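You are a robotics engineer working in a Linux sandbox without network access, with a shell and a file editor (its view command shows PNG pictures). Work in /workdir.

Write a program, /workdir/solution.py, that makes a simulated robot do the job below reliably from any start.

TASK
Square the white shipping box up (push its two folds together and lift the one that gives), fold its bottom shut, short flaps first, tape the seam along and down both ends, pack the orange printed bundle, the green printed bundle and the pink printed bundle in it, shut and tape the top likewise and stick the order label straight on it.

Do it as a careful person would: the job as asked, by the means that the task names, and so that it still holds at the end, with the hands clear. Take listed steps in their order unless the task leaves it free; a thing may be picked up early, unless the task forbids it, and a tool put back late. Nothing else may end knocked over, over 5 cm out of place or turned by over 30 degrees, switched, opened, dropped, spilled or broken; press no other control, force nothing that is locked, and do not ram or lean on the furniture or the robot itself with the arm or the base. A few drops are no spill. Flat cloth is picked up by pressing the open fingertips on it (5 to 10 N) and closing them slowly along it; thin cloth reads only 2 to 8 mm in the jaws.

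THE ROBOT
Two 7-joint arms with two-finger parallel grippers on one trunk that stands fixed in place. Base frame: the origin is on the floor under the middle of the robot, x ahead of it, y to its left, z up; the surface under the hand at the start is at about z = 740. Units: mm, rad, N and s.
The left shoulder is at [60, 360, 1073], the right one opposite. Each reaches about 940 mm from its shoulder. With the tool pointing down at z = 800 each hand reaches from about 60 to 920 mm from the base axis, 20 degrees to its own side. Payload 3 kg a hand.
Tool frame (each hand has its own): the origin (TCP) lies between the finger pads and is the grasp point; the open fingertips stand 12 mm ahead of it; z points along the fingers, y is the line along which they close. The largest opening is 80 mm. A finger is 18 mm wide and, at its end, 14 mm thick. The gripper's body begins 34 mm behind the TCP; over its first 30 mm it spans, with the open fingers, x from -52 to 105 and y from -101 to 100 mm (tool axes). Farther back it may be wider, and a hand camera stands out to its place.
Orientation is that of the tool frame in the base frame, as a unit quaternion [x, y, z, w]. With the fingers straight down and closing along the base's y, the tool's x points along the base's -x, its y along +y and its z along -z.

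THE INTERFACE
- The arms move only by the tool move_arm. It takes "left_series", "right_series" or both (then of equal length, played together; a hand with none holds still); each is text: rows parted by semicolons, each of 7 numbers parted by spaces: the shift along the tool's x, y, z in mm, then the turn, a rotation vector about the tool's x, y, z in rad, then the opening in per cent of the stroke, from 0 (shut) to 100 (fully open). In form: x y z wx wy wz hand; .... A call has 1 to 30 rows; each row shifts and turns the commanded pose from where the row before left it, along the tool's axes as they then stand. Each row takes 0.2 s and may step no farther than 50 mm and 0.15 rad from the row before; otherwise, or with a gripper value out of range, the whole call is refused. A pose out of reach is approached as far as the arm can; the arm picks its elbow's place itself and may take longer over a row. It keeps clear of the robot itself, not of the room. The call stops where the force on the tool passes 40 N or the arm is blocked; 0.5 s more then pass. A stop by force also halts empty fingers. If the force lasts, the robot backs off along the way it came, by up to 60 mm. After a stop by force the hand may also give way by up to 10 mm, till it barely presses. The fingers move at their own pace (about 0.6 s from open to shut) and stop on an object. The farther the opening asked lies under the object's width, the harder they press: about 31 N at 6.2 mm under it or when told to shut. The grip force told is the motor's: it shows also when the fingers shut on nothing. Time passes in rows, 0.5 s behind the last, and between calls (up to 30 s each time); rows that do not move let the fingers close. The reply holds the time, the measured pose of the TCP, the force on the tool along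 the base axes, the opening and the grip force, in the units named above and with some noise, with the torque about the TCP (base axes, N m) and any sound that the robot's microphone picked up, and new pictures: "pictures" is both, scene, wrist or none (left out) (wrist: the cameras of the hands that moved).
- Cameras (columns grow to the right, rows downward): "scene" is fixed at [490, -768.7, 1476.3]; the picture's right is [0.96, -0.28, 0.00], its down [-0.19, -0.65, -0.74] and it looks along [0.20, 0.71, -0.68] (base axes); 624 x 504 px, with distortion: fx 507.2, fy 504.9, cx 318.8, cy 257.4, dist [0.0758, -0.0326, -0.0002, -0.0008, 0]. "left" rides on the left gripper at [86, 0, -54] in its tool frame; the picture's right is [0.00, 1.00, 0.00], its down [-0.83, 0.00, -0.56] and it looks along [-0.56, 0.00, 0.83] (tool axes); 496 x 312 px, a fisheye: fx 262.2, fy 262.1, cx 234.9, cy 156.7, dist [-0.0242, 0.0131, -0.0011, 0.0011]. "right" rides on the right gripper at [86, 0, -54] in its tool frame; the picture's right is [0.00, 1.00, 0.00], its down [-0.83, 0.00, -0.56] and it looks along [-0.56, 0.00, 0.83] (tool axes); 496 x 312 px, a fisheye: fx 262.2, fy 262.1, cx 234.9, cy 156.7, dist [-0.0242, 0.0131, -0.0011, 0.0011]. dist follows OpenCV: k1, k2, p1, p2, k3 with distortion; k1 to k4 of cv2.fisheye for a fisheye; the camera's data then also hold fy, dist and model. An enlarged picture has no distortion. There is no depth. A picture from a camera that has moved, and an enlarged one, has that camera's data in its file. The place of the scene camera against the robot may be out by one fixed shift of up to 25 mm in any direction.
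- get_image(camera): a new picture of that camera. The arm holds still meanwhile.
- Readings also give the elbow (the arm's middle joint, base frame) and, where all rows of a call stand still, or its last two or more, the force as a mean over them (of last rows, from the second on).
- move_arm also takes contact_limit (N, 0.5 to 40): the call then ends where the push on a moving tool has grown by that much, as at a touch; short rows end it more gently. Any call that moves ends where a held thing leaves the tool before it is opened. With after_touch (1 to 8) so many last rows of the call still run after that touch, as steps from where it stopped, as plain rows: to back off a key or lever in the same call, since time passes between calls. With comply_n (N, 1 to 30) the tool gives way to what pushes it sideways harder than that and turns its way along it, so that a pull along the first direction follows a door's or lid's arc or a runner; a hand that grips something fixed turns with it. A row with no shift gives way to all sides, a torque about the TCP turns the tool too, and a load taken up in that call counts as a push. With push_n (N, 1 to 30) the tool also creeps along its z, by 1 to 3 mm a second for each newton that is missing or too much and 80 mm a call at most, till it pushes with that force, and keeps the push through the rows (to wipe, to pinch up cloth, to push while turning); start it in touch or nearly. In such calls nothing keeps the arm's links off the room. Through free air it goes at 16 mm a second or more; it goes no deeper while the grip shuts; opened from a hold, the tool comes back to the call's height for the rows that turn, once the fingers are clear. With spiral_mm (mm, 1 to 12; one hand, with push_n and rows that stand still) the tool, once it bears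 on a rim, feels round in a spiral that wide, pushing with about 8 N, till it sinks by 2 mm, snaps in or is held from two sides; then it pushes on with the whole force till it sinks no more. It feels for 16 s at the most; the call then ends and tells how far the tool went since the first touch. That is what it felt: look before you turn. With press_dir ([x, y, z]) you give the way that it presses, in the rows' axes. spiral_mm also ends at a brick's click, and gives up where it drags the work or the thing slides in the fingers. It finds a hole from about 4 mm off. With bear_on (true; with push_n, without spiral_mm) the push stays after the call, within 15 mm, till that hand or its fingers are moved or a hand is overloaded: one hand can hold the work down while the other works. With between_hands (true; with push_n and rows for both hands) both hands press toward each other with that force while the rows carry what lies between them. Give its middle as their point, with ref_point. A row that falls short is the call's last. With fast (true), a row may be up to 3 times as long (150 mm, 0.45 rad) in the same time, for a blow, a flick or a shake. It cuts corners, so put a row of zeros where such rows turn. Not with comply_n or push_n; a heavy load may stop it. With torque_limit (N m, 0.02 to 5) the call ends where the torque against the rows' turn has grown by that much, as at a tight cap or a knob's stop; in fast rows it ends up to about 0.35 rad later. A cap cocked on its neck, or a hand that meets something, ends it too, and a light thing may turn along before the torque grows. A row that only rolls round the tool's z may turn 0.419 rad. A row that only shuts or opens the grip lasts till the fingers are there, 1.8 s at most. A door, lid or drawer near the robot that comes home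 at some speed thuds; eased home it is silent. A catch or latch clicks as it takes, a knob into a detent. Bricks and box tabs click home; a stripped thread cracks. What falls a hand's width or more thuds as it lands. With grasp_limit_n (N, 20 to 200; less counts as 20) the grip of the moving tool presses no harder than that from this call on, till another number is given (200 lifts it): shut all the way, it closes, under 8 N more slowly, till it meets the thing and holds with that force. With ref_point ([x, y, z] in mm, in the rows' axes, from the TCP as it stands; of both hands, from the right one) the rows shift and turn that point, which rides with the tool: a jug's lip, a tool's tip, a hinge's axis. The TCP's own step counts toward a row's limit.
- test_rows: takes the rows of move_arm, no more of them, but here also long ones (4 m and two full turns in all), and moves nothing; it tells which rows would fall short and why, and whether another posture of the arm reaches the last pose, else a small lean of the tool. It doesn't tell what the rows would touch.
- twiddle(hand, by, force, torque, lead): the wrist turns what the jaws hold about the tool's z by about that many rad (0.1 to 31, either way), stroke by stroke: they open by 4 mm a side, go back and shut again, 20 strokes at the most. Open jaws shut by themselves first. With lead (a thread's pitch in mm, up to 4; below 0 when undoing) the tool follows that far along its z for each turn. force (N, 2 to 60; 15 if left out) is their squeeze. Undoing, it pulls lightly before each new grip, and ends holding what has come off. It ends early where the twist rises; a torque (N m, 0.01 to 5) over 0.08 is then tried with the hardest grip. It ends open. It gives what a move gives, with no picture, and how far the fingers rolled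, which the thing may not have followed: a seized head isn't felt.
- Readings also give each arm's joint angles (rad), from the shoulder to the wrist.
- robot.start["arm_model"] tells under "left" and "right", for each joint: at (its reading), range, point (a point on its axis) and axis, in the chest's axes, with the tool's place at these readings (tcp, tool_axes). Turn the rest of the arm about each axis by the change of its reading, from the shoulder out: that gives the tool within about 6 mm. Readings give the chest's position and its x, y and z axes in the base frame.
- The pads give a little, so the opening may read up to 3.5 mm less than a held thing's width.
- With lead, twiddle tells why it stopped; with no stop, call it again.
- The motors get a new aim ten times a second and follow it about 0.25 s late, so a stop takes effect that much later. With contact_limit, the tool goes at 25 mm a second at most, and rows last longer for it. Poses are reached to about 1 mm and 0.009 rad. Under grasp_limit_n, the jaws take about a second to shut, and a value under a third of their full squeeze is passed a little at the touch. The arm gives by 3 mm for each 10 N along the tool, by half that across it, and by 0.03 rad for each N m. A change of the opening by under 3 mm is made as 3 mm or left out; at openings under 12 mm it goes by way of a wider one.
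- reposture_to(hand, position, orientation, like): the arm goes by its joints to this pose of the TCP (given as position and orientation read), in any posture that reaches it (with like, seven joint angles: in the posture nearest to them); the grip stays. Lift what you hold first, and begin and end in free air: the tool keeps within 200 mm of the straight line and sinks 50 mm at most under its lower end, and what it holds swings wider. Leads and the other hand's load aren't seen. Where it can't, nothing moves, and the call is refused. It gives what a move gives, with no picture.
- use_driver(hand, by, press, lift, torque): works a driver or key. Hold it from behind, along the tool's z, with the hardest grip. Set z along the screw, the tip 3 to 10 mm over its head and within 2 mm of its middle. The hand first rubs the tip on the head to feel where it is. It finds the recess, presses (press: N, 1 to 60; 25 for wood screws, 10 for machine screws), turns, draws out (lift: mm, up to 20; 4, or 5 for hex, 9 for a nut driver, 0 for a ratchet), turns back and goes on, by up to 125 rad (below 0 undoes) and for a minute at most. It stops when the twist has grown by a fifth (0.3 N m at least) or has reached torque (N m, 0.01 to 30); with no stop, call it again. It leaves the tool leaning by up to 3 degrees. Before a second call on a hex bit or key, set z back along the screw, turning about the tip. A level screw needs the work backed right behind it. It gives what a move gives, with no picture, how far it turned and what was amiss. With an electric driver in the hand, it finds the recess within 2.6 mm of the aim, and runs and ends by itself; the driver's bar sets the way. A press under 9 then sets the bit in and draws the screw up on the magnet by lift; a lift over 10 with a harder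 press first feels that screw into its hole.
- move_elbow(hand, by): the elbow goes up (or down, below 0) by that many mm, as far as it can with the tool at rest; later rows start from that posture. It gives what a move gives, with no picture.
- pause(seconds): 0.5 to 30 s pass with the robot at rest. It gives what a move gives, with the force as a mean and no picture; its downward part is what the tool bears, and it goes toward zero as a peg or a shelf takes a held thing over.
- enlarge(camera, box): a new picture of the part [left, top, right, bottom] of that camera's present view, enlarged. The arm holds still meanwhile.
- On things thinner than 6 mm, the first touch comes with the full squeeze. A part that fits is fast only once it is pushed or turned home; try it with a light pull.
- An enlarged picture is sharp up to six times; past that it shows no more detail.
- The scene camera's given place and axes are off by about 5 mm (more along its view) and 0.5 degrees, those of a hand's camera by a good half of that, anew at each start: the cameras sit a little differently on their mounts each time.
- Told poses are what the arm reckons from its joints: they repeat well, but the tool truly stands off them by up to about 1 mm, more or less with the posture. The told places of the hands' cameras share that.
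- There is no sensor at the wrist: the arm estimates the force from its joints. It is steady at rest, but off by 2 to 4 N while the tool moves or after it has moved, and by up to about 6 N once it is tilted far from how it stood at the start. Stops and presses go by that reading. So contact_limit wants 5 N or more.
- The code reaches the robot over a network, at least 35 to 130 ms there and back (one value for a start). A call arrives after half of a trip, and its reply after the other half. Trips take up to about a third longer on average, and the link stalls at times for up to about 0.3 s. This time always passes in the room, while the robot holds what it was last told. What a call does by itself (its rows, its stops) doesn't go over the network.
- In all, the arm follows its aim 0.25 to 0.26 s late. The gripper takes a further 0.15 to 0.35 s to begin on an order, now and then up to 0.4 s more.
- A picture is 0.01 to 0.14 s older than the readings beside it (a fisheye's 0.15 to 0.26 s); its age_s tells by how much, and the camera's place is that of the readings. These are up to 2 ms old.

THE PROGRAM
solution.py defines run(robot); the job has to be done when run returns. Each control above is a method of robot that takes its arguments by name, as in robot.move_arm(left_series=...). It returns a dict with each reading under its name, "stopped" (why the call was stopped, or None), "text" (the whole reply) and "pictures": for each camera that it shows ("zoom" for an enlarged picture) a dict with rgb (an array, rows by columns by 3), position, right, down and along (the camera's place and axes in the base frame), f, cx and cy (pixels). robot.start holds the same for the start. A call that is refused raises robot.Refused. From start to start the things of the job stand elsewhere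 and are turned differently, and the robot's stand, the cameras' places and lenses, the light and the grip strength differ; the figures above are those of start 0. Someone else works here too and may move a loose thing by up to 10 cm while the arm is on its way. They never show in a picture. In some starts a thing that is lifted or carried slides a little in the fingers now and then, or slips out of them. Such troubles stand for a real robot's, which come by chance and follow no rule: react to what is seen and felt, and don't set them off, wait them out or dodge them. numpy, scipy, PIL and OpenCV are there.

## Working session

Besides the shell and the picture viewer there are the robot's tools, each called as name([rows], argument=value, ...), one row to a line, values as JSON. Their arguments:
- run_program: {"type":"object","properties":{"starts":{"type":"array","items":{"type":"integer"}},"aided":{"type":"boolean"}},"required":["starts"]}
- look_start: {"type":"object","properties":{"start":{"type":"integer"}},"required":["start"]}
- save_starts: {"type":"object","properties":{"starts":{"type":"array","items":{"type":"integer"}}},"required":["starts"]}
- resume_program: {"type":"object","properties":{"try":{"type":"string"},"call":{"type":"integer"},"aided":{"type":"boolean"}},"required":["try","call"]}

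Start 0 reads:
time: 0.0
left_position: [559.9, 397.8, 1058.2]
left_orientation: [0.0, 1.0, 0.0, 0.0]
left_contact_force: [0.0, 0.0, 0.0]
left_ft_torque: [0.0, 0.0, 0.0]
left_width: 79.9
left_gripper_force: 0.0
left_joint angles: [-0.058, -0.122, -0.019, 2.246, -0.002, 1.018, -0.073]
left_elbow: [103.1, 363.8, 1396.9]
right_position: [645.7, -216.8, 1078.3]
right_orientation: [0.001, 1.0, 0.0, -0.001]
right_contact_force: [0.0, 0.0, 0.0]
right_ft_torque: [0.0, 0.0, 0.0]
right_width: 79.9
right_gripper_force: 0.0
right_joint angles: [0.164, 0.161, 0.08, 1.843, -0.014, 1.138, 0.251]
right_elbow: [189.0, -332.1, 1372.1]
chest position: [-0.1, -0.0, 1073.1]
chest axes: [[1.0, 0.0, 0.0], [0.0, 1.0, 0.0], [0.0, 0.0, 1.0]]
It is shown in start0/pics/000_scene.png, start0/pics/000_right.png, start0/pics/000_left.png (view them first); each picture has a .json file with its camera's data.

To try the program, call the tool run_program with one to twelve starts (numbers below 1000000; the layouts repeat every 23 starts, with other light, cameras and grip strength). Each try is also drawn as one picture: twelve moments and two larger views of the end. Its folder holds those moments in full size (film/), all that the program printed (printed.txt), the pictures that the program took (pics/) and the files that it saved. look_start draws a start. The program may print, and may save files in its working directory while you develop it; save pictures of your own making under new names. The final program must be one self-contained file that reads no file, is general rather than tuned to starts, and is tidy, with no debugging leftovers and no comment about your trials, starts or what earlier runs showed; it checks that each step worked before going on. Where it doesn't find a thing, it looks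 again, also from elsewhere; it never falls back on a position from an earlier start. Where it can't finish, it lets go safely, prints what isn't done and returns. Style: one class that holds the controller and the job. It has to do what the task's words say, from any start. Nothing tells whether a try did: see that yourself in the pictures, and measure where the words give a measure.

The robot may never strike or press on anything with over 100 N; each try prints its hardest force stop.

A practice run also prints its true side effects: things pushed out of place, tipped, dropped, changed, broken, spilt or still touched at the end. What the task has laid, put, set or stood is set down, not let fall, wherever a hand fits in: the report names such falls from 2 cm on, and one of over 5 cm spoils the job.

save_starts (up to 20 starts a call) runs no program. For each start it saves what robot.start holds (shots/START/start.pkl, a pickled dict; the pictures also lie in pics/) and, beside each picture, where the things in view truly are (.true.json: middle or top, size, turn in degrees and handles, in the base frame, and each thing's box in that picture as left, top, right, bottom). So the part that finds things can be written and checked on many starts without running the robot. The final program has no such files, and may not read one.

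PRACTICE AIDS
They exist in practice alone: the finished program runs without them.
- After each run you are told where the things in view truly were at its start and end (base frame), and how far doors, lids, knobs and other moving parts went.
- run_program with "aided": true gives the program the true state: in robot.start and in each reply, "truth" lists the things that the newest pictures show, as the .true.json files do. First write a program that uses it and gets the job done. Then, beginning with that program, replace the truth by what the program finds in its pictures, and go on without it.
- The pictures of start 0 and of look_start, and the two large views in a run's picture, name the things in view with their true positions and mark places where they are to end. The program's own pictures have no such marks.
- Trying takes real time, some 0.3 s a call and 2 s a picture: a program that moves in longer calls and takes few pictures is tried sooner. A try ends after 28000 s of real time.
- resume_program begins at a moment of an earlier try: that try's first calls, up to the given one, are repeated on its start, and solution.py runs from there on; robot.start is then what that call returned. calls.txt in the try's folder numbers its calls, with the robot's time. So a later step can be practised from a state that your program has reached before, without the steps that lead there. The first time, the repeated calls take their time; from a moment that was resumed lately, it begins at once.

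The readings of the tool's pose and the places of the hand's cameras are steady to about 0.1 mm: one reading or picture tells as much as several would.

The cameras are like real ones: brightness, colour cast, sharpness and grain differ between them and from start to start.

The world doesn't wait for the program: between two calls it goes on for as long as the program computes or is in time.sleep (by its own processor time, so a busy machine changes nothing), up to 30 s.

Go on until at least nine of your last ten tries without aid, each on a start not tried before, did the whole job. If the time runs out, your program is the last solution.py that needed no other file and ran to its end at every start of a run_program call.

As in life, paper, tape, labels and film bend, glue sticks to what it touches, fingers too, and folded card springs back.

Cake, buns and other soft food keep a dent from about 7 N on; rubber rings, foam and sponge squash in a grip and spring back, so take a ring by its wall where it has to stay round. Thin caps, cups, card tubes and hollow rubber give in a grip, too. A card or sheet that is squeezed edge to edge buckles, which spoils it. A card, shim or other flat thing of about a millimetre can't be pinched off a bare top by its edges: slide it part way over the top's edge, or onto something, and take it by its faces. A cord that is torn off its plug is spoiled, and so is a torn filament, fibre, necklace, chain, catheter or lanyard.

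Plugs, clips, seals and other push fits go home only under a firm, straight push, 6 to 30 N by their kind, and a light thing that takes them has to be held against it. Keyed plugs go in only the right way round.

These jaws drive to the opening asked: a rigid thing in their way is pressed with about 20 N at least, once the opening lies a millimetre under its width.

```bash
cd /workdir; ls -laR . | head -50; nproc; free -g; python3 -c "import cv2, numpy, scipy; print(cv2.__version__, numpy.__version__, scipy.__version__)"
```

```text
.:
total 16
drwxr-xr-x  4 agent agent 4096 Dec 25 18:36 .
drwxr-xr-x 22 root  root  4096 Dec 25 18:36 ..
drwxr-xr-x  2 agent agent 4096 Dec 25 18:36 pics
drwxr-xr-x  3 agent agent 4096 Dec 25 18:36 start0

./pics:
total 8
drwxr-xr-x 2 agent agent 4096 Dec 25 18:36 .
drwxr-xr-x 4 agent agent 4096 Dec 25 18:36 ..

./start0:
total 12
drwxr-xr-x 3 agent agent 4096 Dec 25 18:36 .
drwxr-xr-x 4 agent agent 4096 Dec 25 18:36 ..
drwxr-xr-x 2 agent agent 4096 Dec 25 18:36 pics

./start0/pics:
total 880
drwxr-xr-x 2 agent agent   4096 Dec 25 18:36 .
drwxr-xr-x 3 agent agent   4096 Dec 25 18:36 ..
-rw-r--r-- 1 agent agent    270 Jan  1  1970 000_left.json
-rw-r--r-- 1 agent agent 205961 Jan  1  1970 000_left.png
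-rw-r--r-- 1 agent agent    271 Jan  1  1970 000_right.json
-rw-r--r-- 1 agent agent 202739 Jan  1  1970 000_right.png
-rw-r--r-- 1 agent agent    276 Jan  1  1970 000_scene.json
-rw-r--r-- 1 agent agent 466735 Jan  1  1970 000_scene.png
2
               total        used        free      shared  buff/cache   available
Mem:               3           0           3           0           0           3
Swap:              0           0           0
4.12.0 2.3.5 1.16.1
```

View /workdir/start0/pics/000_scene.png

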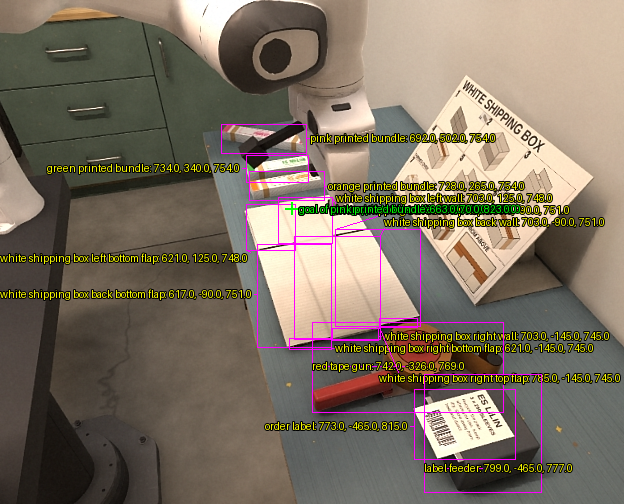

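View /workdir/start0/pics/000_left.png

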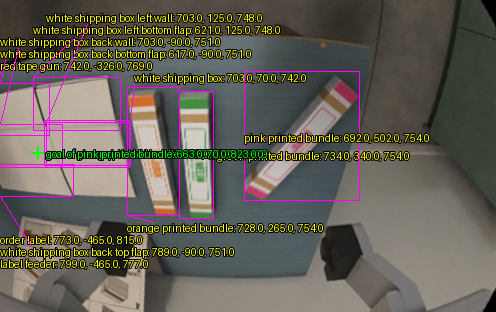

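View /workdir/start0/pics/000_right.png

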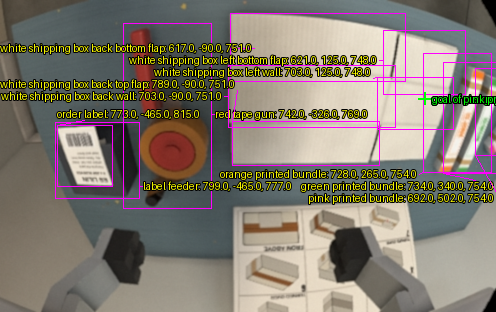

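save_starts(starts=[0,1,2,3,4,5,6,7,8,9,10,11,12,13,14,15,16,17,18,19])

```text
shots/0: start.pkl, pics/000_scene.true.json, pics/000_right.true.json, pics/000_left.true.json
shots/1: start.pkl, pics/000_scene.true.json, pics/000_right.true.json, pics/000_left.true.json
shots/2: start.pkl, pics/000_scene.true.json, pics/000_right.true.json, pics/000_left.true.json
shots/3: start.pkl, pics/000_scene.true.json, pics/000_right.true.json, pics/000_left.true.json
shots/4: start.pkl, pics/000_scene.true.json, pics/000_right.true.json, pics/000_left.true.json
shots/5: start.pkl, pics/000_scene.true.json, pics/000_right.true.json, pics/000_left.true.json
shots/6: start.pkl, pics/000_scene.true.json, pics/000_right.true.json, pics/000_left.true.json
shots/7: start.pkl, pics/000_scene.true.json, pics/000_right.true.json, pics/000_left.true.json
shots/8: start.pkl, pics/000_scene.true.json, pics/000_right.true.json, pics/000_left.true.json
shots/9: start.pkl, pics/000_scene.true.json, pics/000_right.true.json, pics/000_left.true.json
shots/10: start.pkl, pics/000_scene.true.json, pics/000_right.true.json, pics/000_left.true.json
shots/11: start.pkl, pics/000_scene.true.json, pics/000_right.true.json, pics/000_left.true.json
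shots/12: start.pkl, pics/000_scene.true.json, pics/000_right.true.json, pics/000_left.true.json
shots/13: start.pkl, pics/000_scene.true.json, pics/000_right.true.json, pics/000_left.true.json
shots/14: start.pkl, pics/000_scene.true.json, pics/000_right.true.json, pics/000_left.true.json
shots/15: start.pkl, pics/000_scene.true.json, pics/000_right.true.json, pics/000_left.true.json
shots/16: start.pkl, pics/000_scene.true.json, pics/000_right.true.json, pics/000_left.true.json
shots/17: start.pkl, pics/000_scene.true.json, pics/000_right.true.json, pics/000_left.true.json
shots/18: start.pkl, pics/000_scene.true.json, pics/000_right.true.json, pics/000_left.true.json
shots/19: start.pkl, pics/000_scene.true.json, pics/000_right.true.json, pics/000_left.true.json
```

```bash
cd /workdir; cat start0/pics/*.json; ls -R shots | head -30
```

```text
{"position": [474.0, 397.9, 1113.6], "right": [-0.0012, 1.0, 0.0005], "down": [0.8258, 0.0006, 0.5639], "along": [0.5639, 0.0011, -0.8258], "f": 262.2, "cx": 234.9, "cy": 156.7, "fy": 262.1, "dist": [-0.0242, 0.0131, -0.0011, 0.0011], "model": "fisheye", "age_s": 0.214}{"position": [560.0, -216.7, 1132.2], "right": [0.0011, 1.0, 0.0008], "down": [0.8266, -0.0014, 0.5628], "along": [0.5628, 0.0001, -0.8266], "f": 262.2, "cx": 234.9, "cy": 156.7, "fy": 262.1, "dist": [-0.0242, 0.0131, -0.0011, 0.0011], "model": "fisheye", "age_s": 0.172}{"position": [490.0, -768.7, 1476.3], "right": [0.9609, -0.2769, 0.0], "down": [-0.187, -0.6492, -0.7373], "along": [0.2041, 0.7085, -0.6756], "f": 507.2, "cx": 318.8, "cy": 257.4, "fy": 504.9, "dist": [0.0758, -0.0326, -0.0002, -0.0008, 0], "model": "radial", "age_s": 0.083}shots:
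0
1
10
11
12
13
14
15
16
17
18
19
2
3
4
5
6
7
8
9

shots/0:
pics
start.pkl

shots/0/pics:
000_left.json
000_left.png
000_left.true.json
```

```bash
cd /workdir; python3 -c "
import json
d=json.load(open('shots/0/pics/000_scene.true.json'))
print(type(d))
if isinstance(d,dict):
  for k,v in d.items(): print(k, v)
else:
  for v in d: print(v)
"; python3 -c "
import pickle
d=pickle.load(open('shots/0/start.pkl','rb'))
for k,v in d.items():
  if k=='pictures':
    for c,p in v.items(): print(c,{a:(b if a!='rgb' else b.shape) for a,b in p.items()})
  else: print(k,':',v)
"
```

```text
<class 'dict'>
time_s 0.0
things [{'name': 'white shipping box', 'centre': [703.0, 70.0, 742.0], 'size': [270.0, 91.0, 4.0], 'yaw': -90.0, 'tilt': 0, 'foot_top_z': [740.0, 743.0]}, {'name': 'orange printed bundle', 'centre': [728.0, 265.0, 754.0], 'size': [245.0, 42.0, 28.0], 'yaw': 1.0, 'tilt': 0, 'foot_top_z': [740.0, 768.0], 'box': [249, 171, 324, 200]}, {'name': 'white shipping box inside', 'top': [663.0, 70.0, 823.0], 'size': [258.0, 148.0], 'yaw': -90.0}, {'name': 'green printed bundle', 'centre': [734.0, 340.0, 754.0], 'size': [245.0, 42.0, 28.0], 'yaw': -1.0, 'tilt': 0, 'foot_top_z': [740.0, 768.0], 'box': [246, 155, 308, 182]}, {'name': 'pink printed bundle', 'centre': [692.0, 502.0, 754.0], 'size': [245.0, 42.0, 28.0], 'yaw': 147.0, 'tilt': 0, 'foot_top_z': [740.0, 768.0], 'box': [221, 124, 306, 153]}, {'name': 'order label', 'centre': [773.0, -465.0, 815.0], 'size': [76.0, 114.0, 0.0], 'yaw': -90.0, 'tilt': 0, 'foot_top_z': [814.0, 816.0], 'box': [414, 389, 515, 459]}, {'name': 'white shipping box right bottom flap', 'centre': [621.0, -145.0, 745.0], 'handles': [[588.0, -119.0, 744.0]], 'moves': 'turns', 'axis': [0.0, 1.0, -0.03], 'pivot': [661.0, -145.0, 745.0], 'now': -0.0, 'shut_open':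 [90.0, 0.0], 'box': [289, 338, 331, 349]}, {'name': 'white shipping box right wall', 'centre': [703.0, -145.0, 745.0], 'moves': 'turns', 'axis': [-1.0, 0.0, 0.0], 'pivot': [703.0, -65.0, 743.0], 'now': 2.0, 'shut_open': [90.0, 0.0], 'box': [332, 328, 378, 340]}, {'name': 'red tape gun', 'centre': [742.0, -326.0, 769.0], 'size': [307.0, 125.0, 58.0], 'yaw': 2.0, 'tilt': 0, 'foot_top_z': [740.0, 798.0], 'handles': [[649.0, -347.0, 769.0]], 'box': [312, 322, 503, 412]}, {'name': 'white shipping box back bottom flap', 'centre': [617.0, -90.0, 751.0], 'handles': [[584.0, -134.0, 751.0]], 'moves': 'turns', 'axis': [0.0, -1.0, 0.0], 'pivot': [657.0, -90.0, 751.0], 'now': 0.0, 'shut_open': [90.0, 0.0], 'box': [257, 244, 331, 347]}, {'name': 'white shipping box back wall', 'centre': [703.0, -90.0, 751.0], 'moves': 'turns', 'axis': [-1.0, 0.0, 0.0], 'pivot': [703.0, -225.0, 749.0], 'now': 178.0, 'shut_open': [90.0, 0.0], 'box': [294, 236, 380, 339]}, {'name': 'white shipping box right top flap', 'centre': [785.0, -145.0, 745.0], 'handles': [[818.0, -145.0, 745.0]], 'moves': 'turns', 'axis': [0.0, -1.0, 0.03], 'pivot': [745.0, -145.0, 745.0], 'now': -0.0, 'shut_open': [90.0, 0.0], 'box': [379, 318, 417, 327]}, {'name': 'white shipping box back top flap', 'centre': [789.0, -90.0, 751.0], 'handles': [[822.0, -90.0, 751.0]], 'moves': 'turns', 'axis': [0.0, 1.0, 0.0], 'pivot': [749.0, -90.0, 751.0], 'now': 0.0, 'shut_open': [90.0, 0.0], 'box': [335, 229, 420, 326]}, {'name': 'white shipping box left bottom flap', 'centre': [621.0, 125.0, 748.0], 'handles': [[588.0, 99.0, 749.0]], 'moves': 'turns', 'axis': [0.0, -1.0, 0.03], 'pivot': [661.0, 125.0, 748.0], 'now': 0.0, 'shut_open': [90.0, 0.0], 'box': [246, 204, 295, 250]}, {'name': 'label feeder', 'centre': [799.0, -465.0, 777.0], 'size':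 [120.0, 118.0, 75.0], 'yaw': -90.0, 'tilt': 0, 'foot_top_z': [740.0, 815.0], 'box': [424, 374, 541, 492]}, {'name': 'white shipping box left wall', 'centre': [703.0, 125.0, 748.0], 'moves': 'turns', 'axis': [-1.0, 0.0, 0.0], 'pivot': [703.0, 45.0, 749.0], 'now': 2.0, 'shut_open': [90.0, 0.0], 'box': [278, 197, 332, 243]}]
stopped : None
text : time: 0.0
left_position: [559.9, 397.8, 1058.2]
left_orientation: [0.0, 1.0, 0.0, 0.0]
left_contact_force: [0.0, 0.0, 0.0]
left_ft_torque: [0.0, 0.0, 0.0]
left_width: 79.9
left_gripper_force: 0.0
left_joint angles: [-0.058, -0.122, -0.019, 2.246, -0.002, 1.018, -0.073]
left_elbow: [103.1, 363.8, 1396.9]
right_position: [645.7, -216.8, 1078.3]
right_orientation: [0.001, 1.0, 0.0, -0.001]
right_contact_force: [0.0, 0.0, 0.0]
right_ft_torque: [0.0, 0.0, 0.0]
right_width: 79.9
right_gripper_force: 0.0
right_joint angles: [0.164, 0.161, 0.08, 1.843, -0.014, 1.138, 0.251]
right_elbow: [189.0, -332.1, 1372.1]
chest position: [-0.1, -0.0, 1073.1]
chest axes: [[1.0, 0.0, 0.0], [0.0, 1.0, 0.0], [0.0, 0.0, 1.0]]
time : 0.0
left_position : [559.9, 397.8, 1058.2]
left_orientation : [0.0, 1.0, 0.0, 0.0]
left_contact_force : [0.0, 0.0, 0.0]
left_ft_torque : [0.0, 0.0, 0.0]
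left_width : 79.9
left_gripper_force : 0.0
left_joint angles : [-0.058, -0.122, -0.019, 2.246, -0.002, 1.018, -0.073]
left_elbow : [103.1, 363.8, 1396.9]
right_position : [645.7, -216.8, 1078.3]
right_orientation : [0.001, 1.0, 0.0, -0.001]
right_contact_force : [0.0, 0.0, 0.0]
right_ft_torque : [0.0, 0.0, 0.0]
right_width : 79.9
right_gripper_force : 0.0
right_joint angles : [0.164, 0.161, 0.08, 1.843, -0.014, 1.138, 0.251]
right_elbow : [189.0, -332.1, 1372.1]
chest position : [-0.1, -0.0, 1073.1]
chest axes : [[1.0, 0.0, 0.0], [0.0, 1.0, 0.0], [0.0, 0.0, 1.0]]
scene {'position': array([ 490. , -768.7, 1476.3]), 'right': array([ 0.9609, -0.2769,  0.    ]), 'down': array([-0.187 , -0.6492, -0.7373]), 'along': array([ 0.2041,  0.7085, -0.6756]), 'f': 507.2, 'cx': 318.8, 'cy': 257.4, 'fy': 504.9, 'dist': array([ 0.0758, -0.0326, -0.0002, -0.0008,  0.    ]), 'model': 'radial', 'age_s': 0.083, 'rgb': (504, 624, 3)}
right {'position': array([ 560. , -216.7, 1132.2]), 'right': array([1.1e-03, 1.0e+00, 8.0e-04]), 'down': array([ 0.8266, -0.0014,  0.5628]), 'along': array([ 5.628e-01,  1.000e-04, -8.266e-01]), 'f': 262.2, 'cx': 234.9, 'cy': 156.7, 'fy': 262.1, 'dist': array([-0.0242,  0.0131, -0.0011,  0.0011]), 'model': 'fisheye', 'age_s': 0.172, 'rgb': (312, 496, 3)}
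left {'position': array([ 474. ,  397.9, 1113.6]), 'right': array([-1.2e-03,  1.0e+00,  5.0e-04]), 'down': array([8.258e-01, 6.000e-04, 5.639e-01]), 'along': array([ 0.5639,  0.0011, -0.8258]), 'f': 262.2, 'cx': 234.9, 'cy': 156.7, 'fy': 262.1, 'dist': array([-0.0242,  0.0131, -0.0011,  0.0011]), 'model': 'fisheye', 'age_s': 0.214, 'rgb': (312, 496, 3)}
arm_model : {'left': {'at': [-0.0569, -0.12305, -0.01868, 2.24676, -0.00244, 1.01718, -0.0733], 'range': [[-2.86234, 2.86234], [-1.72788, 1.72788], [-2.86234, 2.86234], [0.10472, 3.03687], [-2.86234, 2.86234], [-0.57596, 3.12414], [-3.64774, 2.07694]], 'point': [[60.0, 360.0, 0.0], [60.0, 360.0, 0.0], [21.3, 357.8, 313.6], [102.9, 364.0, 323.7], [472.0, 391.6, 192.2], [472.0, 391.6, 192.2], [559.8, 398.1, 85.3]], 'axis': [[0.0, 0.0, -1.0], [-0.0569, 0.9984, 0.0], [0.1225, 0.007, -0.9924], [-0.0753, 0.9972, -0.0023], [-0.8486, -0.0629, 0.5253], [-0.0741, 0.9973, -0.0002], [-0.0005, 0.0002, 1.0]], 'slides': [False, False, False, False, False, False, False], 'tcp': [559.9, 398.0, -14.7], 'tool_axes': [[-1.0, -0.0008, -0.0005], [-0.0008, 1.0, -0.0002], [0.0005, -0.0002, -1.0]]}, 'right': {'at': [0.16406, 0.16074, 0.08063, 1.84394, -0.01361, 1.1383, 0.2508], 'range': [[-2.86234, 2.86234], [-1.72788, 1.72788], [-2.86234, 2.86234], [0.10472, 3.03687], [-2.86234, 2.86234], [-0.57596, 3.12414], [-3.64774, 2.07694]], 'point': [[60.0, -360.0, 0.0], [60.0, -360.0, 0.0], [109.9, -351.7, 311.9], [188.9, -331.9, 298.8], [560.5, -238.5, 212.4], [560.5, -238.5, 212.4], [645.7, -216.7, 105.3]], 'axis': [[0.0, 0.0, 1.0], [-0.1633, 0.9866, 0.0], [0.158, 0.0261, 0.9871], [-0.2411, 0.9704, 0.0129], [0.8794, 0.2241, -0.4199], [-0.2467, 0.9691, 0.0005], [-0.001, 0.0003, -1.0]], 'slides': [False, False, False, False, False, False, False], 'tcp':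 [645.6, -216.7, 5.3], 'tool_axes': [[-1.0, 0.0015, 0.001], [0.0015, 1.0, 0.0003], [-0.001, 0.0003, -1.0]]}}
```

View /workdir/shots/0/pics/000_scene.png

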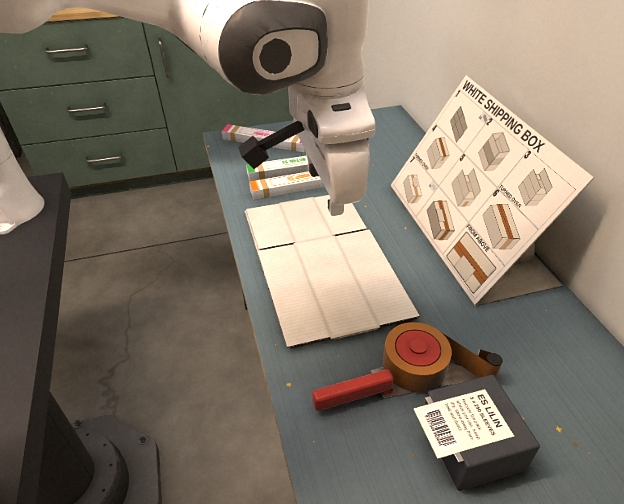

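```bash
cd /workdir; python3 -c "
import cv2, numpy as np
for part in range(2):
  ims=[cv2.imread(f'shots/{i}/pics/000_scene.png') for i in range(part*10,part*10+9)]
  rows=[np.hstack(ims[i:i+3]) for i in range(0,9,3)]
  cv2.imwrite(f'/tmp/m{part}.png',np.vstack(rows))
"
python3 -c "
import json
for i in range(20):
  things={}
  for c in ['scene','left','right']:
    for t in json.load(open(f'shots/{i}/pics/000_{c}.true.json'))['things']: things[t['name']]=t
  print('--',i)
  for n,t in things.items():
    if 'flap' in n or 'wall' in n: continue
    print('  ',n,t.get('centre',t.get('top')),t.get('size'),t.get('yaw'),t.get('handles',''))
"
```

```text
-- 0
   white shipping box [703.0, 70.0, 742.0] [270.0, 91.0, 4.0] -90.0 
   orange printed bundle [728.0, 265.0, 754.0] [245.0, 42.0, 28.0] 1.0 
   white shipping box inside [663.0, 70.0, 823.0] [258.0, 148.0] -90.0 
   green printed bundle [734.0, 340.0, 754.0] [245.0, 42.0, 28.0] -1.0 
   pink printed bundle [692.0, 502.0, 754.0] [245.0, 42.0, 28.0] 147.0 
   order label [773.0, -465.0, 815.0] [76.0, 114.0, 0.0] -90.0 
   red tape gun [742.0, -326.0, 769.0] [307.0, 125.0, 58.0] 2.0 [[649.0, -347.0, 769.0]]
   label feeder [799.0, -465.0, 777.0] [120.0, 118.0, 75.0] -90.0 
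-- 1
   white shipping box [654.0, -73.0, 742.0] [270.0, 91.0, 4.0] -96.0 
   orange printed bundle [696.0, 145.0, 754.0] [245.0, 42.0, 28.0] 5.0 
   white shipping box inside [615.0, -69.0, 823.0] [258.0, 148.0] -96.0 
   green printed bundle [728.0, 234.0, 754.0] [245.0, 42.0, 28.0] -3.0 
   pink printed bundle [723.0, 315.0, 754.0] [245.0, 42.0, 28.0] 6.0 
   order label [711.0, -589.0, 815.0] [76.0, 114.0, 0.0] -100.0 
-- 2
   white shipping box [724.0, 63.0, 742.0] [270.0, 91.0, 4.0] -93.0 
   orange printed bundle [747.0, 253.0, 754.0] [245.0, 42.0, 28.0] -5.0 
   white shipping box inside [685.0, 65.0, 823.0] [258.0, 148.0] -93.0 
   green printed bundle [790.0, 336.0, 754.0] [245.0, 42.0, 28.0] 5.0 
   pink printed bundle [821.0, 405.0, 754.0] [245.0, 42.0, 28.0] -180.0 
   order label [797.0, -504.0, 815.0] [76.0, 114.0, 0.0] -75.0 
   red tape gun [751.0, -307.0, 769.0] [307.0, 125.0, 58.0] 5.0 [[660.0, -332.0, 769.0]]
-- 3
   white shipping box [673.0, 49.0, 742.0] [270.0, 91.0, 4.0] -89.0 
   orange printed bundle [853.0, -87.0, 754.0] [245.0, 42.0, 28.0] -90.0 
   white shipping box inside [633.0, 48.0, 823.0] [258.0, 148.0] -89.0 
   green printed bundle [749.0, 271.0, 754.0] [245.0, 42.0, 28.0] -165.0 
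   pink printed bundle [842.0, 438.0, 754.0] [245.0, 42.0, 28.0] -11.0 
   order label [691.0, -555.0, 815.0] [76.0, 114.0, 0.0] -67.0 
   red tape gun [742.0, -357.0, 769.0] [307.0, 125.0, 58.0] -1.0 [[648.0, -372.0, 769.0]]
   label feeder [715.0, -545.0, 777.0] [120.0, 118.0, 75.0] -67.0 
-- 4
   white shipping box [670.0, 129.0, 742.0] [270.0, 91.0, 4.0] -94.0 
   orange printed bundle [731.0, 357.0, 754.0] [245.0, 42.0, 28.0] -2.0 
   white shipping box inside [631.0, 132.0, 823.0] [258.0, 148.0] -94.0 
   green printed bundle [729.0, 480.0, 754.0] [245.0, 42.0, 28.0] 0.0 
   pink printed bundle [709.0, 568.0, 754.0] [245.0, 42.0, 28.0] -179.0 
   order label [833.0, -398.0, 815.0] [76.0, 114.0, 0.0] -78.0 
-- 5
   white shipping box [680.0, 23.0, 742.0] [270.0, 91.0, 4.0] -74.0 
   orange printed bundle [897.0, 216.0, 754.0] [245.0, 42.0, 28.0] 180.0 
   white shipping box inside [642.0, 12.0, 823.0] [258.0, 148.0] -74.0 
   green printed bundle [805.0, 300.0, 754.0] [245.0, 42.0, 28.0] 4.0 
   pink printed bundle [834.0, 398.0, 754.0] [245.0, 42.0, 28.0] 165.0 
   order label [875.0, -541.0, 815.0] [76.0, 114.0, 0.0] -110.0 
   red tape gun [773.0, -357.0, 769.0] [307.0, 125.0, 58.0] 2.0 [[680.0, -378.0, 769.0]]
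-- 6
   white shipping box [753.0, 70.0, 742.0] [270.0, 91.0, 4.0] -90.0 
   orange printed bundle [778.0, 265.0, 754.0] [245.0, 42.0, 28.0] 1.0 
   white shipping box inside [713.0, 70.0, 823.0] [258.0, 148.0] -90.0 
   green printed bundle [784.0, 340.0, 754.0] [245.0, 42.0, 28.0] -1.0 
   pink printed bundle [742.0, 463.0, 754.0] [245.0, 42.0, 28.0] -19.0 
   order label [823.0, -465.0, 815.0] [76.0, 114.0, 0.0] -90.0 
   red tape gun [792.0, -326.0, 769.0] [307.0, 125.0, 58.0] 2.0 [[699.0, -347.0, 769.0]]
-- 7
   orange printed bundle [733.0, 300.0, 754.0] [245.0, 42.0, 28.0] -4.0 
   white shipping box inside [627.0, 111.0, 823.0] [258.0, 148.0] -86.0 
   green printed bundle [843.0, 400.0, 754.0] [245.0, 42.0, 28.0] 2.0 
   pink printed bundle [779.0, 493.0, 754.0] [245.0, 42.0, 28.0] -15.0 
   order label [897.0, -426.0, 815.0] [76.0, 114.0, 0.0] -92.0 
-- 8
   white shipping box [703.0, 70.0, 742.0] [270.0, 91.0, 4.0] -90.0 
   orange printed bundle [714.0, 252.0, 754.0] [245.0, 42.0, 28.0] -3.0 
   white shipping box inside [663.0, 70.0, 823.0] [258.0, 148.0] -90.0 
   green printed bundle [603.0, 434.0, 754.0] [245.0, 42.0, 28.0] 99.0 
   pink printed bundle [801.0, 433.0, 754.0] [245.0, 42.0, 28.0] -82.0 
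   order label [695.0, -482.0, 815.0] [76.0, 114.0, 0.0] -95.0 
   red tape gun [732.0, -285.0, 769.0] [307.0, 125.0, 58.0] 0.0 [[638.0, -303.0, 769.0]]
-- 9
   white shipping box [703.0, 70.0, 742.0] [270.0, 91.0, 4.0] -90.0 
   orange printed bundle [728.0, 265.0, 754.0] [245.0, 42.0, 28.0] 1.0 
   white shipping box inside [663.0, 70.0, 823.0] [258.0, 148.0] -90.0 
   green printed bundle [734.0, 340.0, 754.0] [245.0, 42.0, 28.0] -1.0 
   pink printed bundle [740.0, 415.0, 754.0] [245.0, 42.0, 28.0] 0.0 
   order label [773.0, -465.0, 815.0] [76.0, 114.0, 0.0] -90.0 
   red tape gun [742.0, -326.0, 769.0] [307.0, 125.0, 58.0] 2.0 [[649.0, -347.0, 769.0]]
-- 10
   orange printed bundle [744.0, 346.0, 754.0] [245.0, 42.0, 28.0] -174.0 
   white shipping box inside [689.0, 150.0, 823.0] [258.0, 148.0] -99.0 
   green printed bundle [785.0, 444.0, 754.0] [245.0, 42.0, 28.0] -1.0 
   pink printed bundle [719.0, 562.0, 754.0] [245.0, 42.0, 28.0] 160.0 
   order label [756.0, -412.0, 815.0] [76.0, 114.0, 0.0] -81.0 
   red tape gun [779.0, -245.0, 769.0] [307.0, 125.0, 58.0] 5.0 [[687.0, -270.0, 769.0]]
-- 11
   white shipping box [736.0, 90.0, 742.0] [270.0, 91.0, 4.0] -87.0 
   orange printed bundle [777.0, 271.0, 754.0] [245.0, 42.0, 28.0] 3.0 
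   white shipping box inside [696.0, 88.0, 823.0] [258.0, 148.0] -87.0 
   green printed bundle [734.0, 340.0, 754.0] [245.0, 42.0, 28.0] -1.0 
   pink printed bundle [707.0, 462.0, 754.0] [245.0, 42.0, 28.0] 148.0 
   order label [731.0, -485.0, 815.0] [76.0, 114.0, 0.0] -102.0 
   red tape gun [741.0, -297.0, 769.0] [307.0, 125.0, 58.0] -6.0 [[646.0, -304.0, 769.0]]
   label feeder [756.0, -491.0, 777.0] [120.0, 118.0, 75.0] -102.0 
-- 12
   white shipping box [697.0, 0.0, 742.0] [270.0, 91.0, 4.0] -77.0 
   orange printed bundle [865.0, 190.0, 754.0] [245.0, 42.0, 28.0] 176.0 
   white shipping box inside [659.0, -9.0, 823.0] [258.0, 148.0] -77.0 
   green printed bundle [837.0, 299.0, 754.0] [245.0, 42.0, 28.0] -8.0 
   pink printed bundle [776.0, 466.0, 754.0] [245.0, 42.0, 28.0] -23.0 
   order label [715.0, -538.0, 815.0] [76.0, 114.0, 0.0] -98.0 
   red tape gun [772.0, -345.0, 769.0] [307.0, 125.0, 58.0] 4.0 [[680.0, -369.0, 769.0]]
-- 13
   white shipping box [703.0, 20.0, 742.0] [270.0, 91.0, 4.0] -90.0 
   orange printed bundle [728.0, 215.0, 754.0] [245.0, 42.0, 28.0] 1.0 
   white shipping box inside [663.0, 20.0, 823.0] [258.0, 148.0] -90.0 
   green printed bundle [734.0, 290.0, 754.0] [245.0, 42.0, 28.0] -1.0 
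   pink printed bundle [751.0, 448.0, 754.0] [245.0, 42.0, 28.0] 126.0 
   order label [773.0, -515.0, 815.0] [76.0, 114.0, 0.0] -90.0 
   red tape gun [742.0, -376.0, 769.0] [307.0, 125.0, 58.0] 2.0 [[649.0, -397.0, 769.0]]
-- 14
   white shipping box [753.0, 20.0, 742.0] [270.0, 91.0, 4.0] -90.0 
   orange printed bundle [719.0, 241.0, 754.0] [245.0, 42.0, 28.0] -31.0 
   white shipping box inside [713.0, 20.0, 823.0] [258.0, 148.0] -90.0 
   green printed bundle [827.0, 454.0, 754.0] [245.0, 42.0, 28.0] 2.0 
   pink printed bundle [790.0, 365.0, 754.0] [245.0, 42.0, 28.0] 0.0 
   order label [823.0, -515.0, 815.0] [76.0, 114.0, 0.0] -90.0 
   red tape gun [792.0, -376.0, 769.0] [307.0, 125.0, 58.0] 2.0 [[699.0, -397.0, 769.0]]
-- 15
   orange printed bundle [728.0, 215.0, 754.0] [245.0, 42.0, 28.0] 1.0 
   white shipping box inside [663.0, 20.0, 823.0] [258.0, 148.0] -90.0 
   green printed bundle [734.0, 290.0, 754.0] [245.0, 42.0, 28.0] -1.0 
   pink printed bundle [794.0, 407.0, 754.0] [245.0, 42.0, 28.0] -10.0 
   order label [773.0, -515.0, 815.0] [76.0, 114.0, 0.0] -90.0 
   red tape gun [742.0, -376.0, 769.0] [307.0, 125.0, 58.0] 2.0 [[649.0, -397.0, 769.0]]
-- 16
   orange printed bundle [783.0, 159.0, 754.0] [245.0, 42.0, 28.0] 5.0 
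   white shipping box inside [653.0, -30.0, 823.0] [258.0, 148.0] -90.0 
   green printed bundle [763.0, 240.0, 754.0] [245.0, 42.0, 28.0] 176.0 
   pink printed bundle [922.0, 374.0, 754.0] [245.0, 42.0, 28.0] -167.0 
   order label [768.0, -615.0, 815.0] [76.0, 114.0, 0.0] -70.0 
-- 17
   white shipping box [679.0, -3.0, 742.0] [270.0, 91.0, 4.0] -85.0 
   orange printed bundle [758.0, 202.0, 754.0] [245.0, 42.0, 28.0] -1.0 
   white shipping box inside [640.0, -6.0, 823.0] [258.0, 148.0] -85.0 
   green printed bundle [782.0, 281.0, 754.0] [245.0, 42.0, 28.0] -2.0 
   pink printed bundle [839.0, 389.0, 754.0] [245.0, 42.0, 28.0] -16.0 
   order label [785.0, -551.0, 815.0] [76.0, 114.0, 0.0] -85.0 
-- 18
   white shipping box [712.0, 105.0, 742.0] [270.0, 91.0, 4.0] -87.0 
   orange printed bundle [764.0, 314.0, 754.0] [245.0, 42.0, 28.0] -2.0 
   white shipping box inside [673.0, 103.0, 823.0] [258.0, 148.0] -87.0 
   green printed bundle [761.0, 396.0, 754.0] [245.0, 42.0, 28.0] -1.0 
   pink printed bundle [815.0, 539.0, 754.0] [245.0, 42.0, 28.0] 26.0 
   order label [883.0, -445.0, 815.0] [76.0, 114.0, 0.0] -112.0 
-- 19
   white shipping box [682.0, -6.0, 742.0] [270.0, 91.0, 4.0] -83.0 
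   orange printed bundle [747.0, 210.0, 754.0] [245.0, 42.0, 28.0] 3.0 
   white shipping box inside [642.0, -11.0, 823.0] [258.0, 148.0] -83.0 
   green printed bundle [927.0, 296.0, 754.0] [245.0, 42.0, 28.0] -178.0 
   pink printed bundle [785.0, 449.0, 754.0] [245.0, 42.0, 28.0] -8.0 
   order label [737.0, -538.0, 815.0] [76.0, 114.0, 0.0] -81.0 
   red tape gun [802.0, -348.0, 769.0] [307.0, 125.0, 58.0] -9.0 [[707.0, -351.0, 769.0]]
```

View /tmp/m0.png

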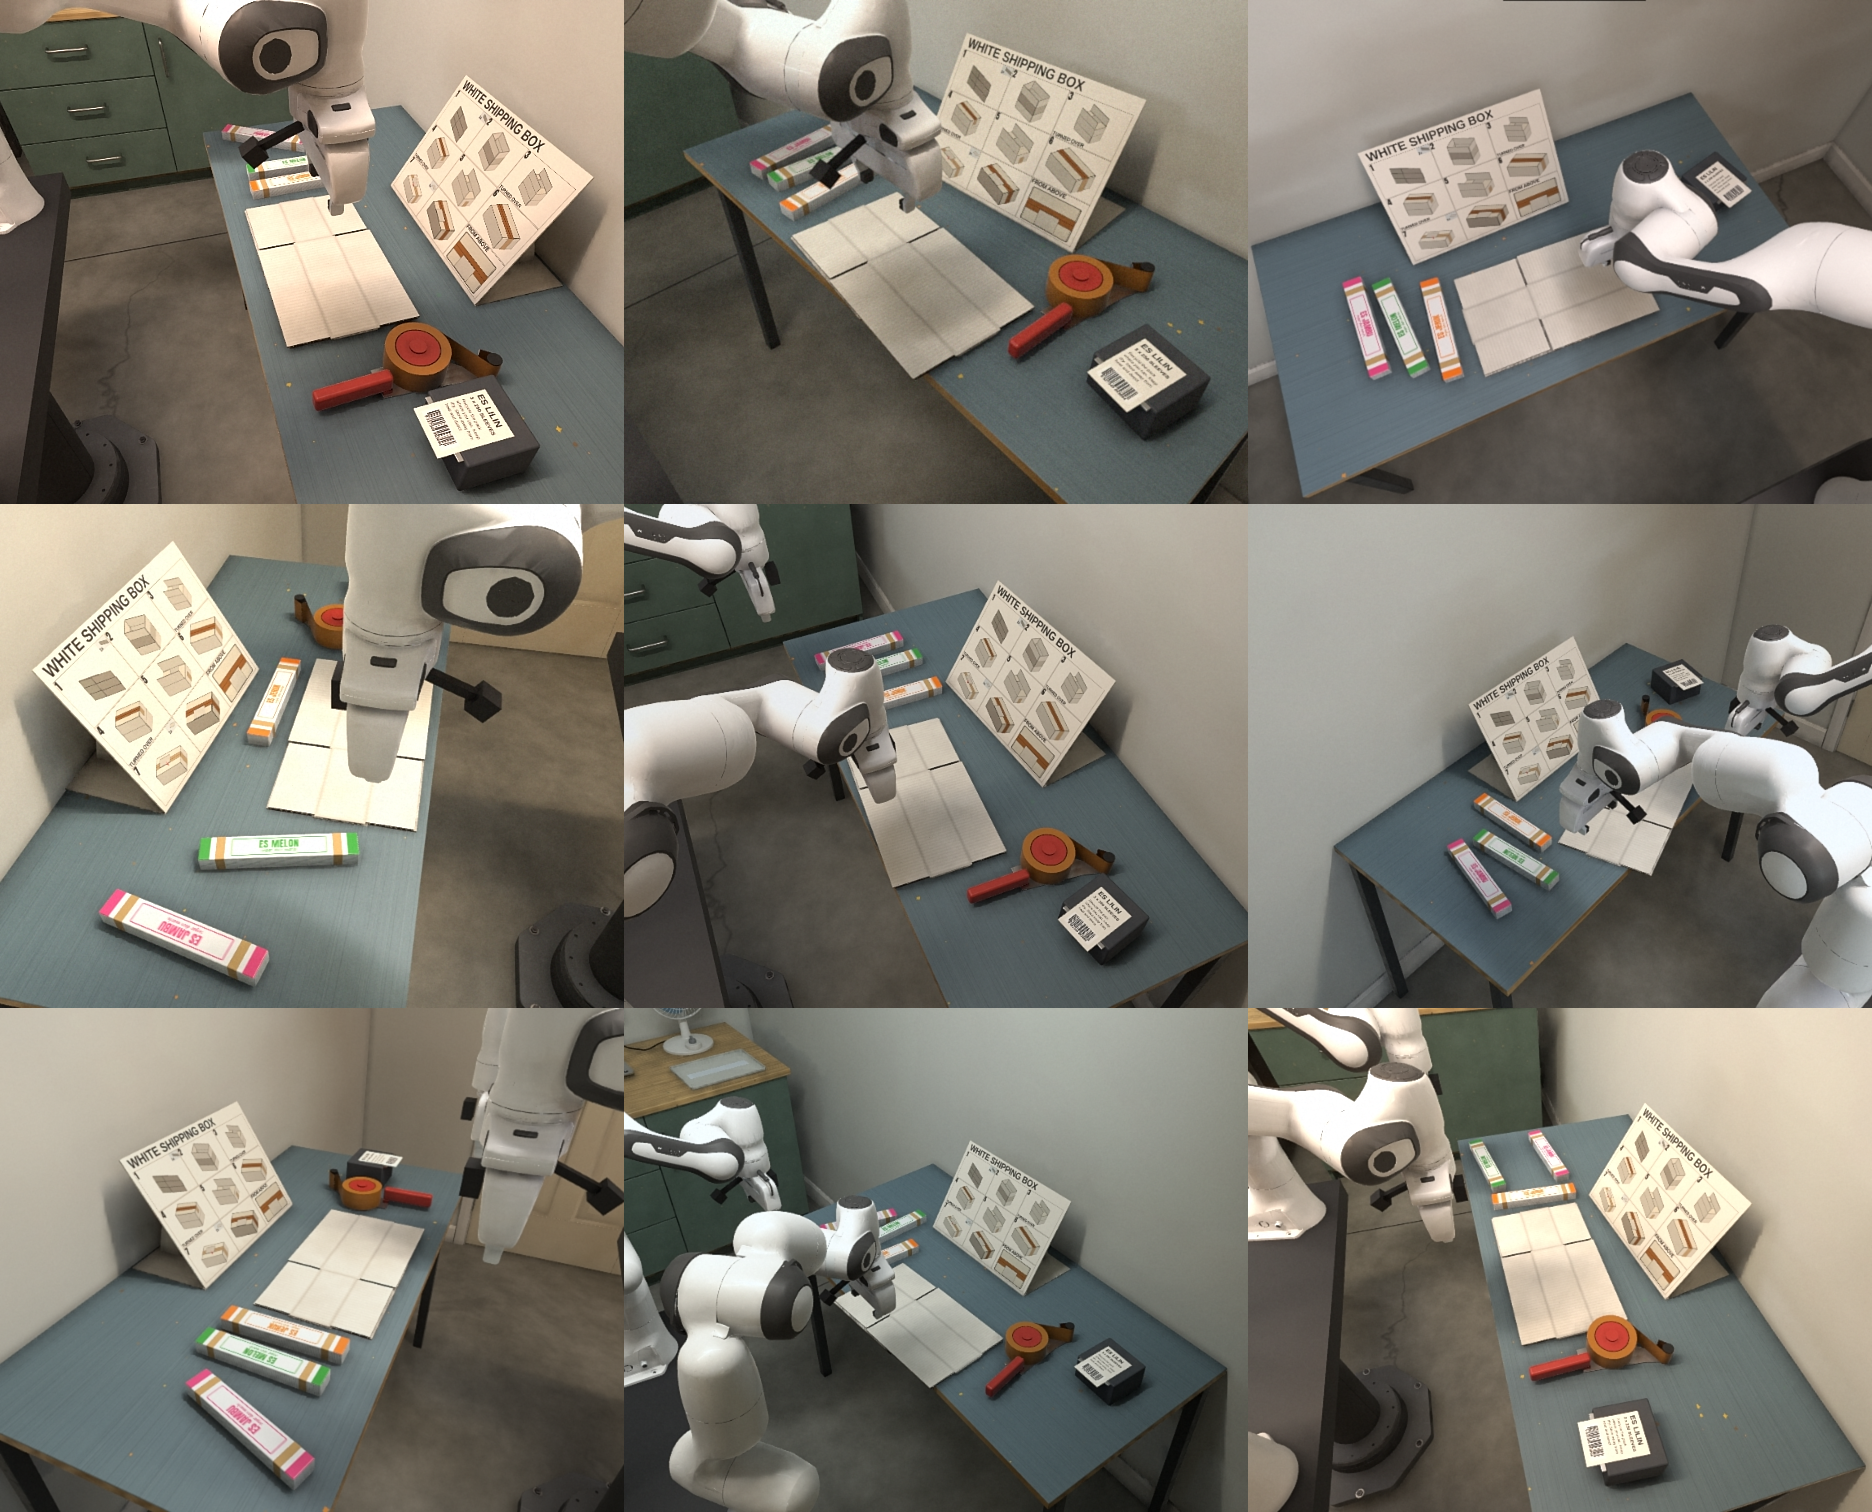

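```bash
mkdir -p /workdir/dev && cd /workdir && cat > dev/base.py <<'EOF'
import numpy as np, cv2, json, pickle
from scipy.spatial.transform import Rotation as Rot, Slerp
np.set_printoptions(precision=1, suppress=True, linewidth=200)

def unit(v):
    v = np.asarray(v, float)
    return v / np.linalg.norm(v)

def frame(z, y=None, x=None):
    z = unit(z)
    if y is not None:
        y = unit(np.asarray(y, float) - z * np.dot(y, z))
        return np.column_stack([np.cross(y, z), y, z])
    x = unit(np.asarray(x, float) - z * np.dot(x, z))
    return np.column_stack([x, np.cross(z, x), z])

def rot(axis, deg):
    return Rot.from_rotvec(unit(axis) * np.radians(deg)).as_matrix()

DOWN = frame([0, 0, -1], y=[0, 1, 0])

class Bot:
    def __init__(s, robot):
        s.r = robot
        s.last = robot.start
        s.grip = {h: float(np.clip(robot.start[h + '_width'] / 0.8, 0, 100)) for h in ('left', 'right')}
        s.n = 0
    def pos(s, h): return np.array(s.last[h + '_position'], float)
    def ori(s, h): return Rot.from_quat(s.last[h + '_orientation']).as_matrix()
    def force(s, h): return np.array(s.last[h + '_contact_force'], float)
    def take(s, rep):
        s.last = {**s.last, **rep}
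        return rep
    def show(s, tag=''):
        o = [tag, 't=%.1f' % s.last['time'], str(s.last.get('stopped'))]
        for h in ('left', 'right'):
            o.append('%s p=%s f=%s w=%.1f' % (h[0], s.pos(h), s.force(h), s.last[h + '_width']))
        print(' '.join(o))
    def move(s, left=None, right=None, step=45., turn=0.14, hold=0, **kw):
        """left/right: list of (p, R, grip) waypoints"""
        ways = {h: w for h, w in (('left', left), ('right', right)) if w is not None}
        ways = {h: [w] if isinstance(w, tuple) else list(w) for h, w in ways.items()}
        n = max(len(w) for w in ways.values())
        cur = {h: (s.pos(h), s.ori(h)) for h in ways}
        poses = {h: [] for h in ways}
        for i in range(n):
            seg = {}
            for h, w in ways.items():
                p, R, g = (tuple(w[min(i, len(w) - 1)]) + (None, None))[:3]
                p = cur[h][0] if p is None else np.asarray(p, float)
                R = cur[h][1] if R is None else R
                if g is not None: s.grip[h] = g
                seg[h] = (p, R, Rot.from_matrix(cur[h][1].T @ R).as_rotvec())
            k = max(1, *[int(np.ceil(max(np.linalg.norm(seg[h][0] - cur[h][0]) / step, np.linalg.norm(seg[h][2]) / turn))) for h in ways])
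            for h in ways:
                for j in range(1, k + 1):
                    poses[h].append((cur[h][0] + (seg[h][0] - cur[h][0]) * j / k, cur[h][1] @ Rot.from_rotvec(seg[h][2] * j / k).as_matrix(), s.grip[h]))
                cur[h] = seg[h][:2]
        for h in ways: poses[h] += [poses[h][-1]] * hold
        total = len(next(iter(poses.values())))
        for a in range(0, total, 30):
            args = {}
            for h in ways:
                p0, R0 = s.pos(h), s.ori(h)
                rows = []
                for p, R, g in poses[h][a:a + 30]:
                    d = R0.T @ (p - p0); w = Rot.from_matrix(R0.T @ R).as_rotvec()
                    d *= min(1, 49.9 / max(np.linalg.norm(d), 1e-9)); w *= min(1, 0.149 / max(np.linalg.norm(w), 1e-9))
                    rows.append('%.2f %.2f %.2f %.5f %.5f %.5f %.1f' % (*d, *w, g))
                    p0, R0 = p0 + R0 @ d, R0 @ Rot.from_rotvec(w).as_matrix()
                args[h + '_series'] = '; '.join(rows)
            rep = s.take(s.r.move_arm(**args, **kw))
            if rep['stopped']: break
        return rep
    def pic(s, cam, name=None, box=None):
        rep = s.r.get_image(camera=cam) if box is None else s.r.enlarge(camera=cam, box=box)
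        p = rep['pictures'][cam if box is None else 'zoom']
        if name:
            cv2.imwrite(name + '.png', p['rgb'][:, :, ::-1]); pickle.dump(p, open(name + '.pkl', 'wb'))
        s.rep = rep
        return p
    def look(s, h, target, dist, along, right=(0, 1, 0)):
        along = unit(along); right = unit(np.asarray(right, float) - along * np.dot(right, along)); down = np.cross(along, right)
        C = np.column_stack([right, down, along]); Ct = np.column_stack([[0, 1, 0], unit([-0.826, 0, -0.563]), unit([-0.563, 0, 0.826])])
        R = C @ Ct.T
        return np.asarray(target, float) - along * dist - R @ np.array([86., 0, -54]), R
EOF
cat > dev/e1.py <<'EOF'
def run(robot):
    b = Bot(robot)
    print(robot.start.keys())
    for t in robot.start['truth']: print(t)
    b.pic('scene', 'z_poster', [380, 60, 610, 310])
    print(b.rep['text']); print({k: (v if k != 'rgb' else v.shape) for k, v in b.rep['pictures']['zoom'].items()})
    b.pic('scene', 'z_gun', [300, 300, 520, 430])
    b.pic('scene', 'z_label', [400, 365, 550, 500])
    b.pic('scene', 'z_box', [235, 180, 435, 360])
    p, R = b.look('right', [930, -100, 880], 330, [0.9, 0, -0.45])
    rep = b.move(right=(p, R)); print(rep['text']); print(p)
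    b.pic('right', 'poster')
    b.pic('right', 'poster_z', [90, 0, 390, 312])
    p, R = b.look('right', [780, -326, 770], 260, [0.15, 0, -1])
    rep = b.move(right=(p, R)); b.show(); print(p)
    b.pic('right', 'gun')
    b.pic('right', 'gun_z', [135, 0, 335, 312])
    for t in b.rep['truth']: print(t)
EOF
cat dev/base.py dev/e1.py > solution.py
```

```text
(no output)
```

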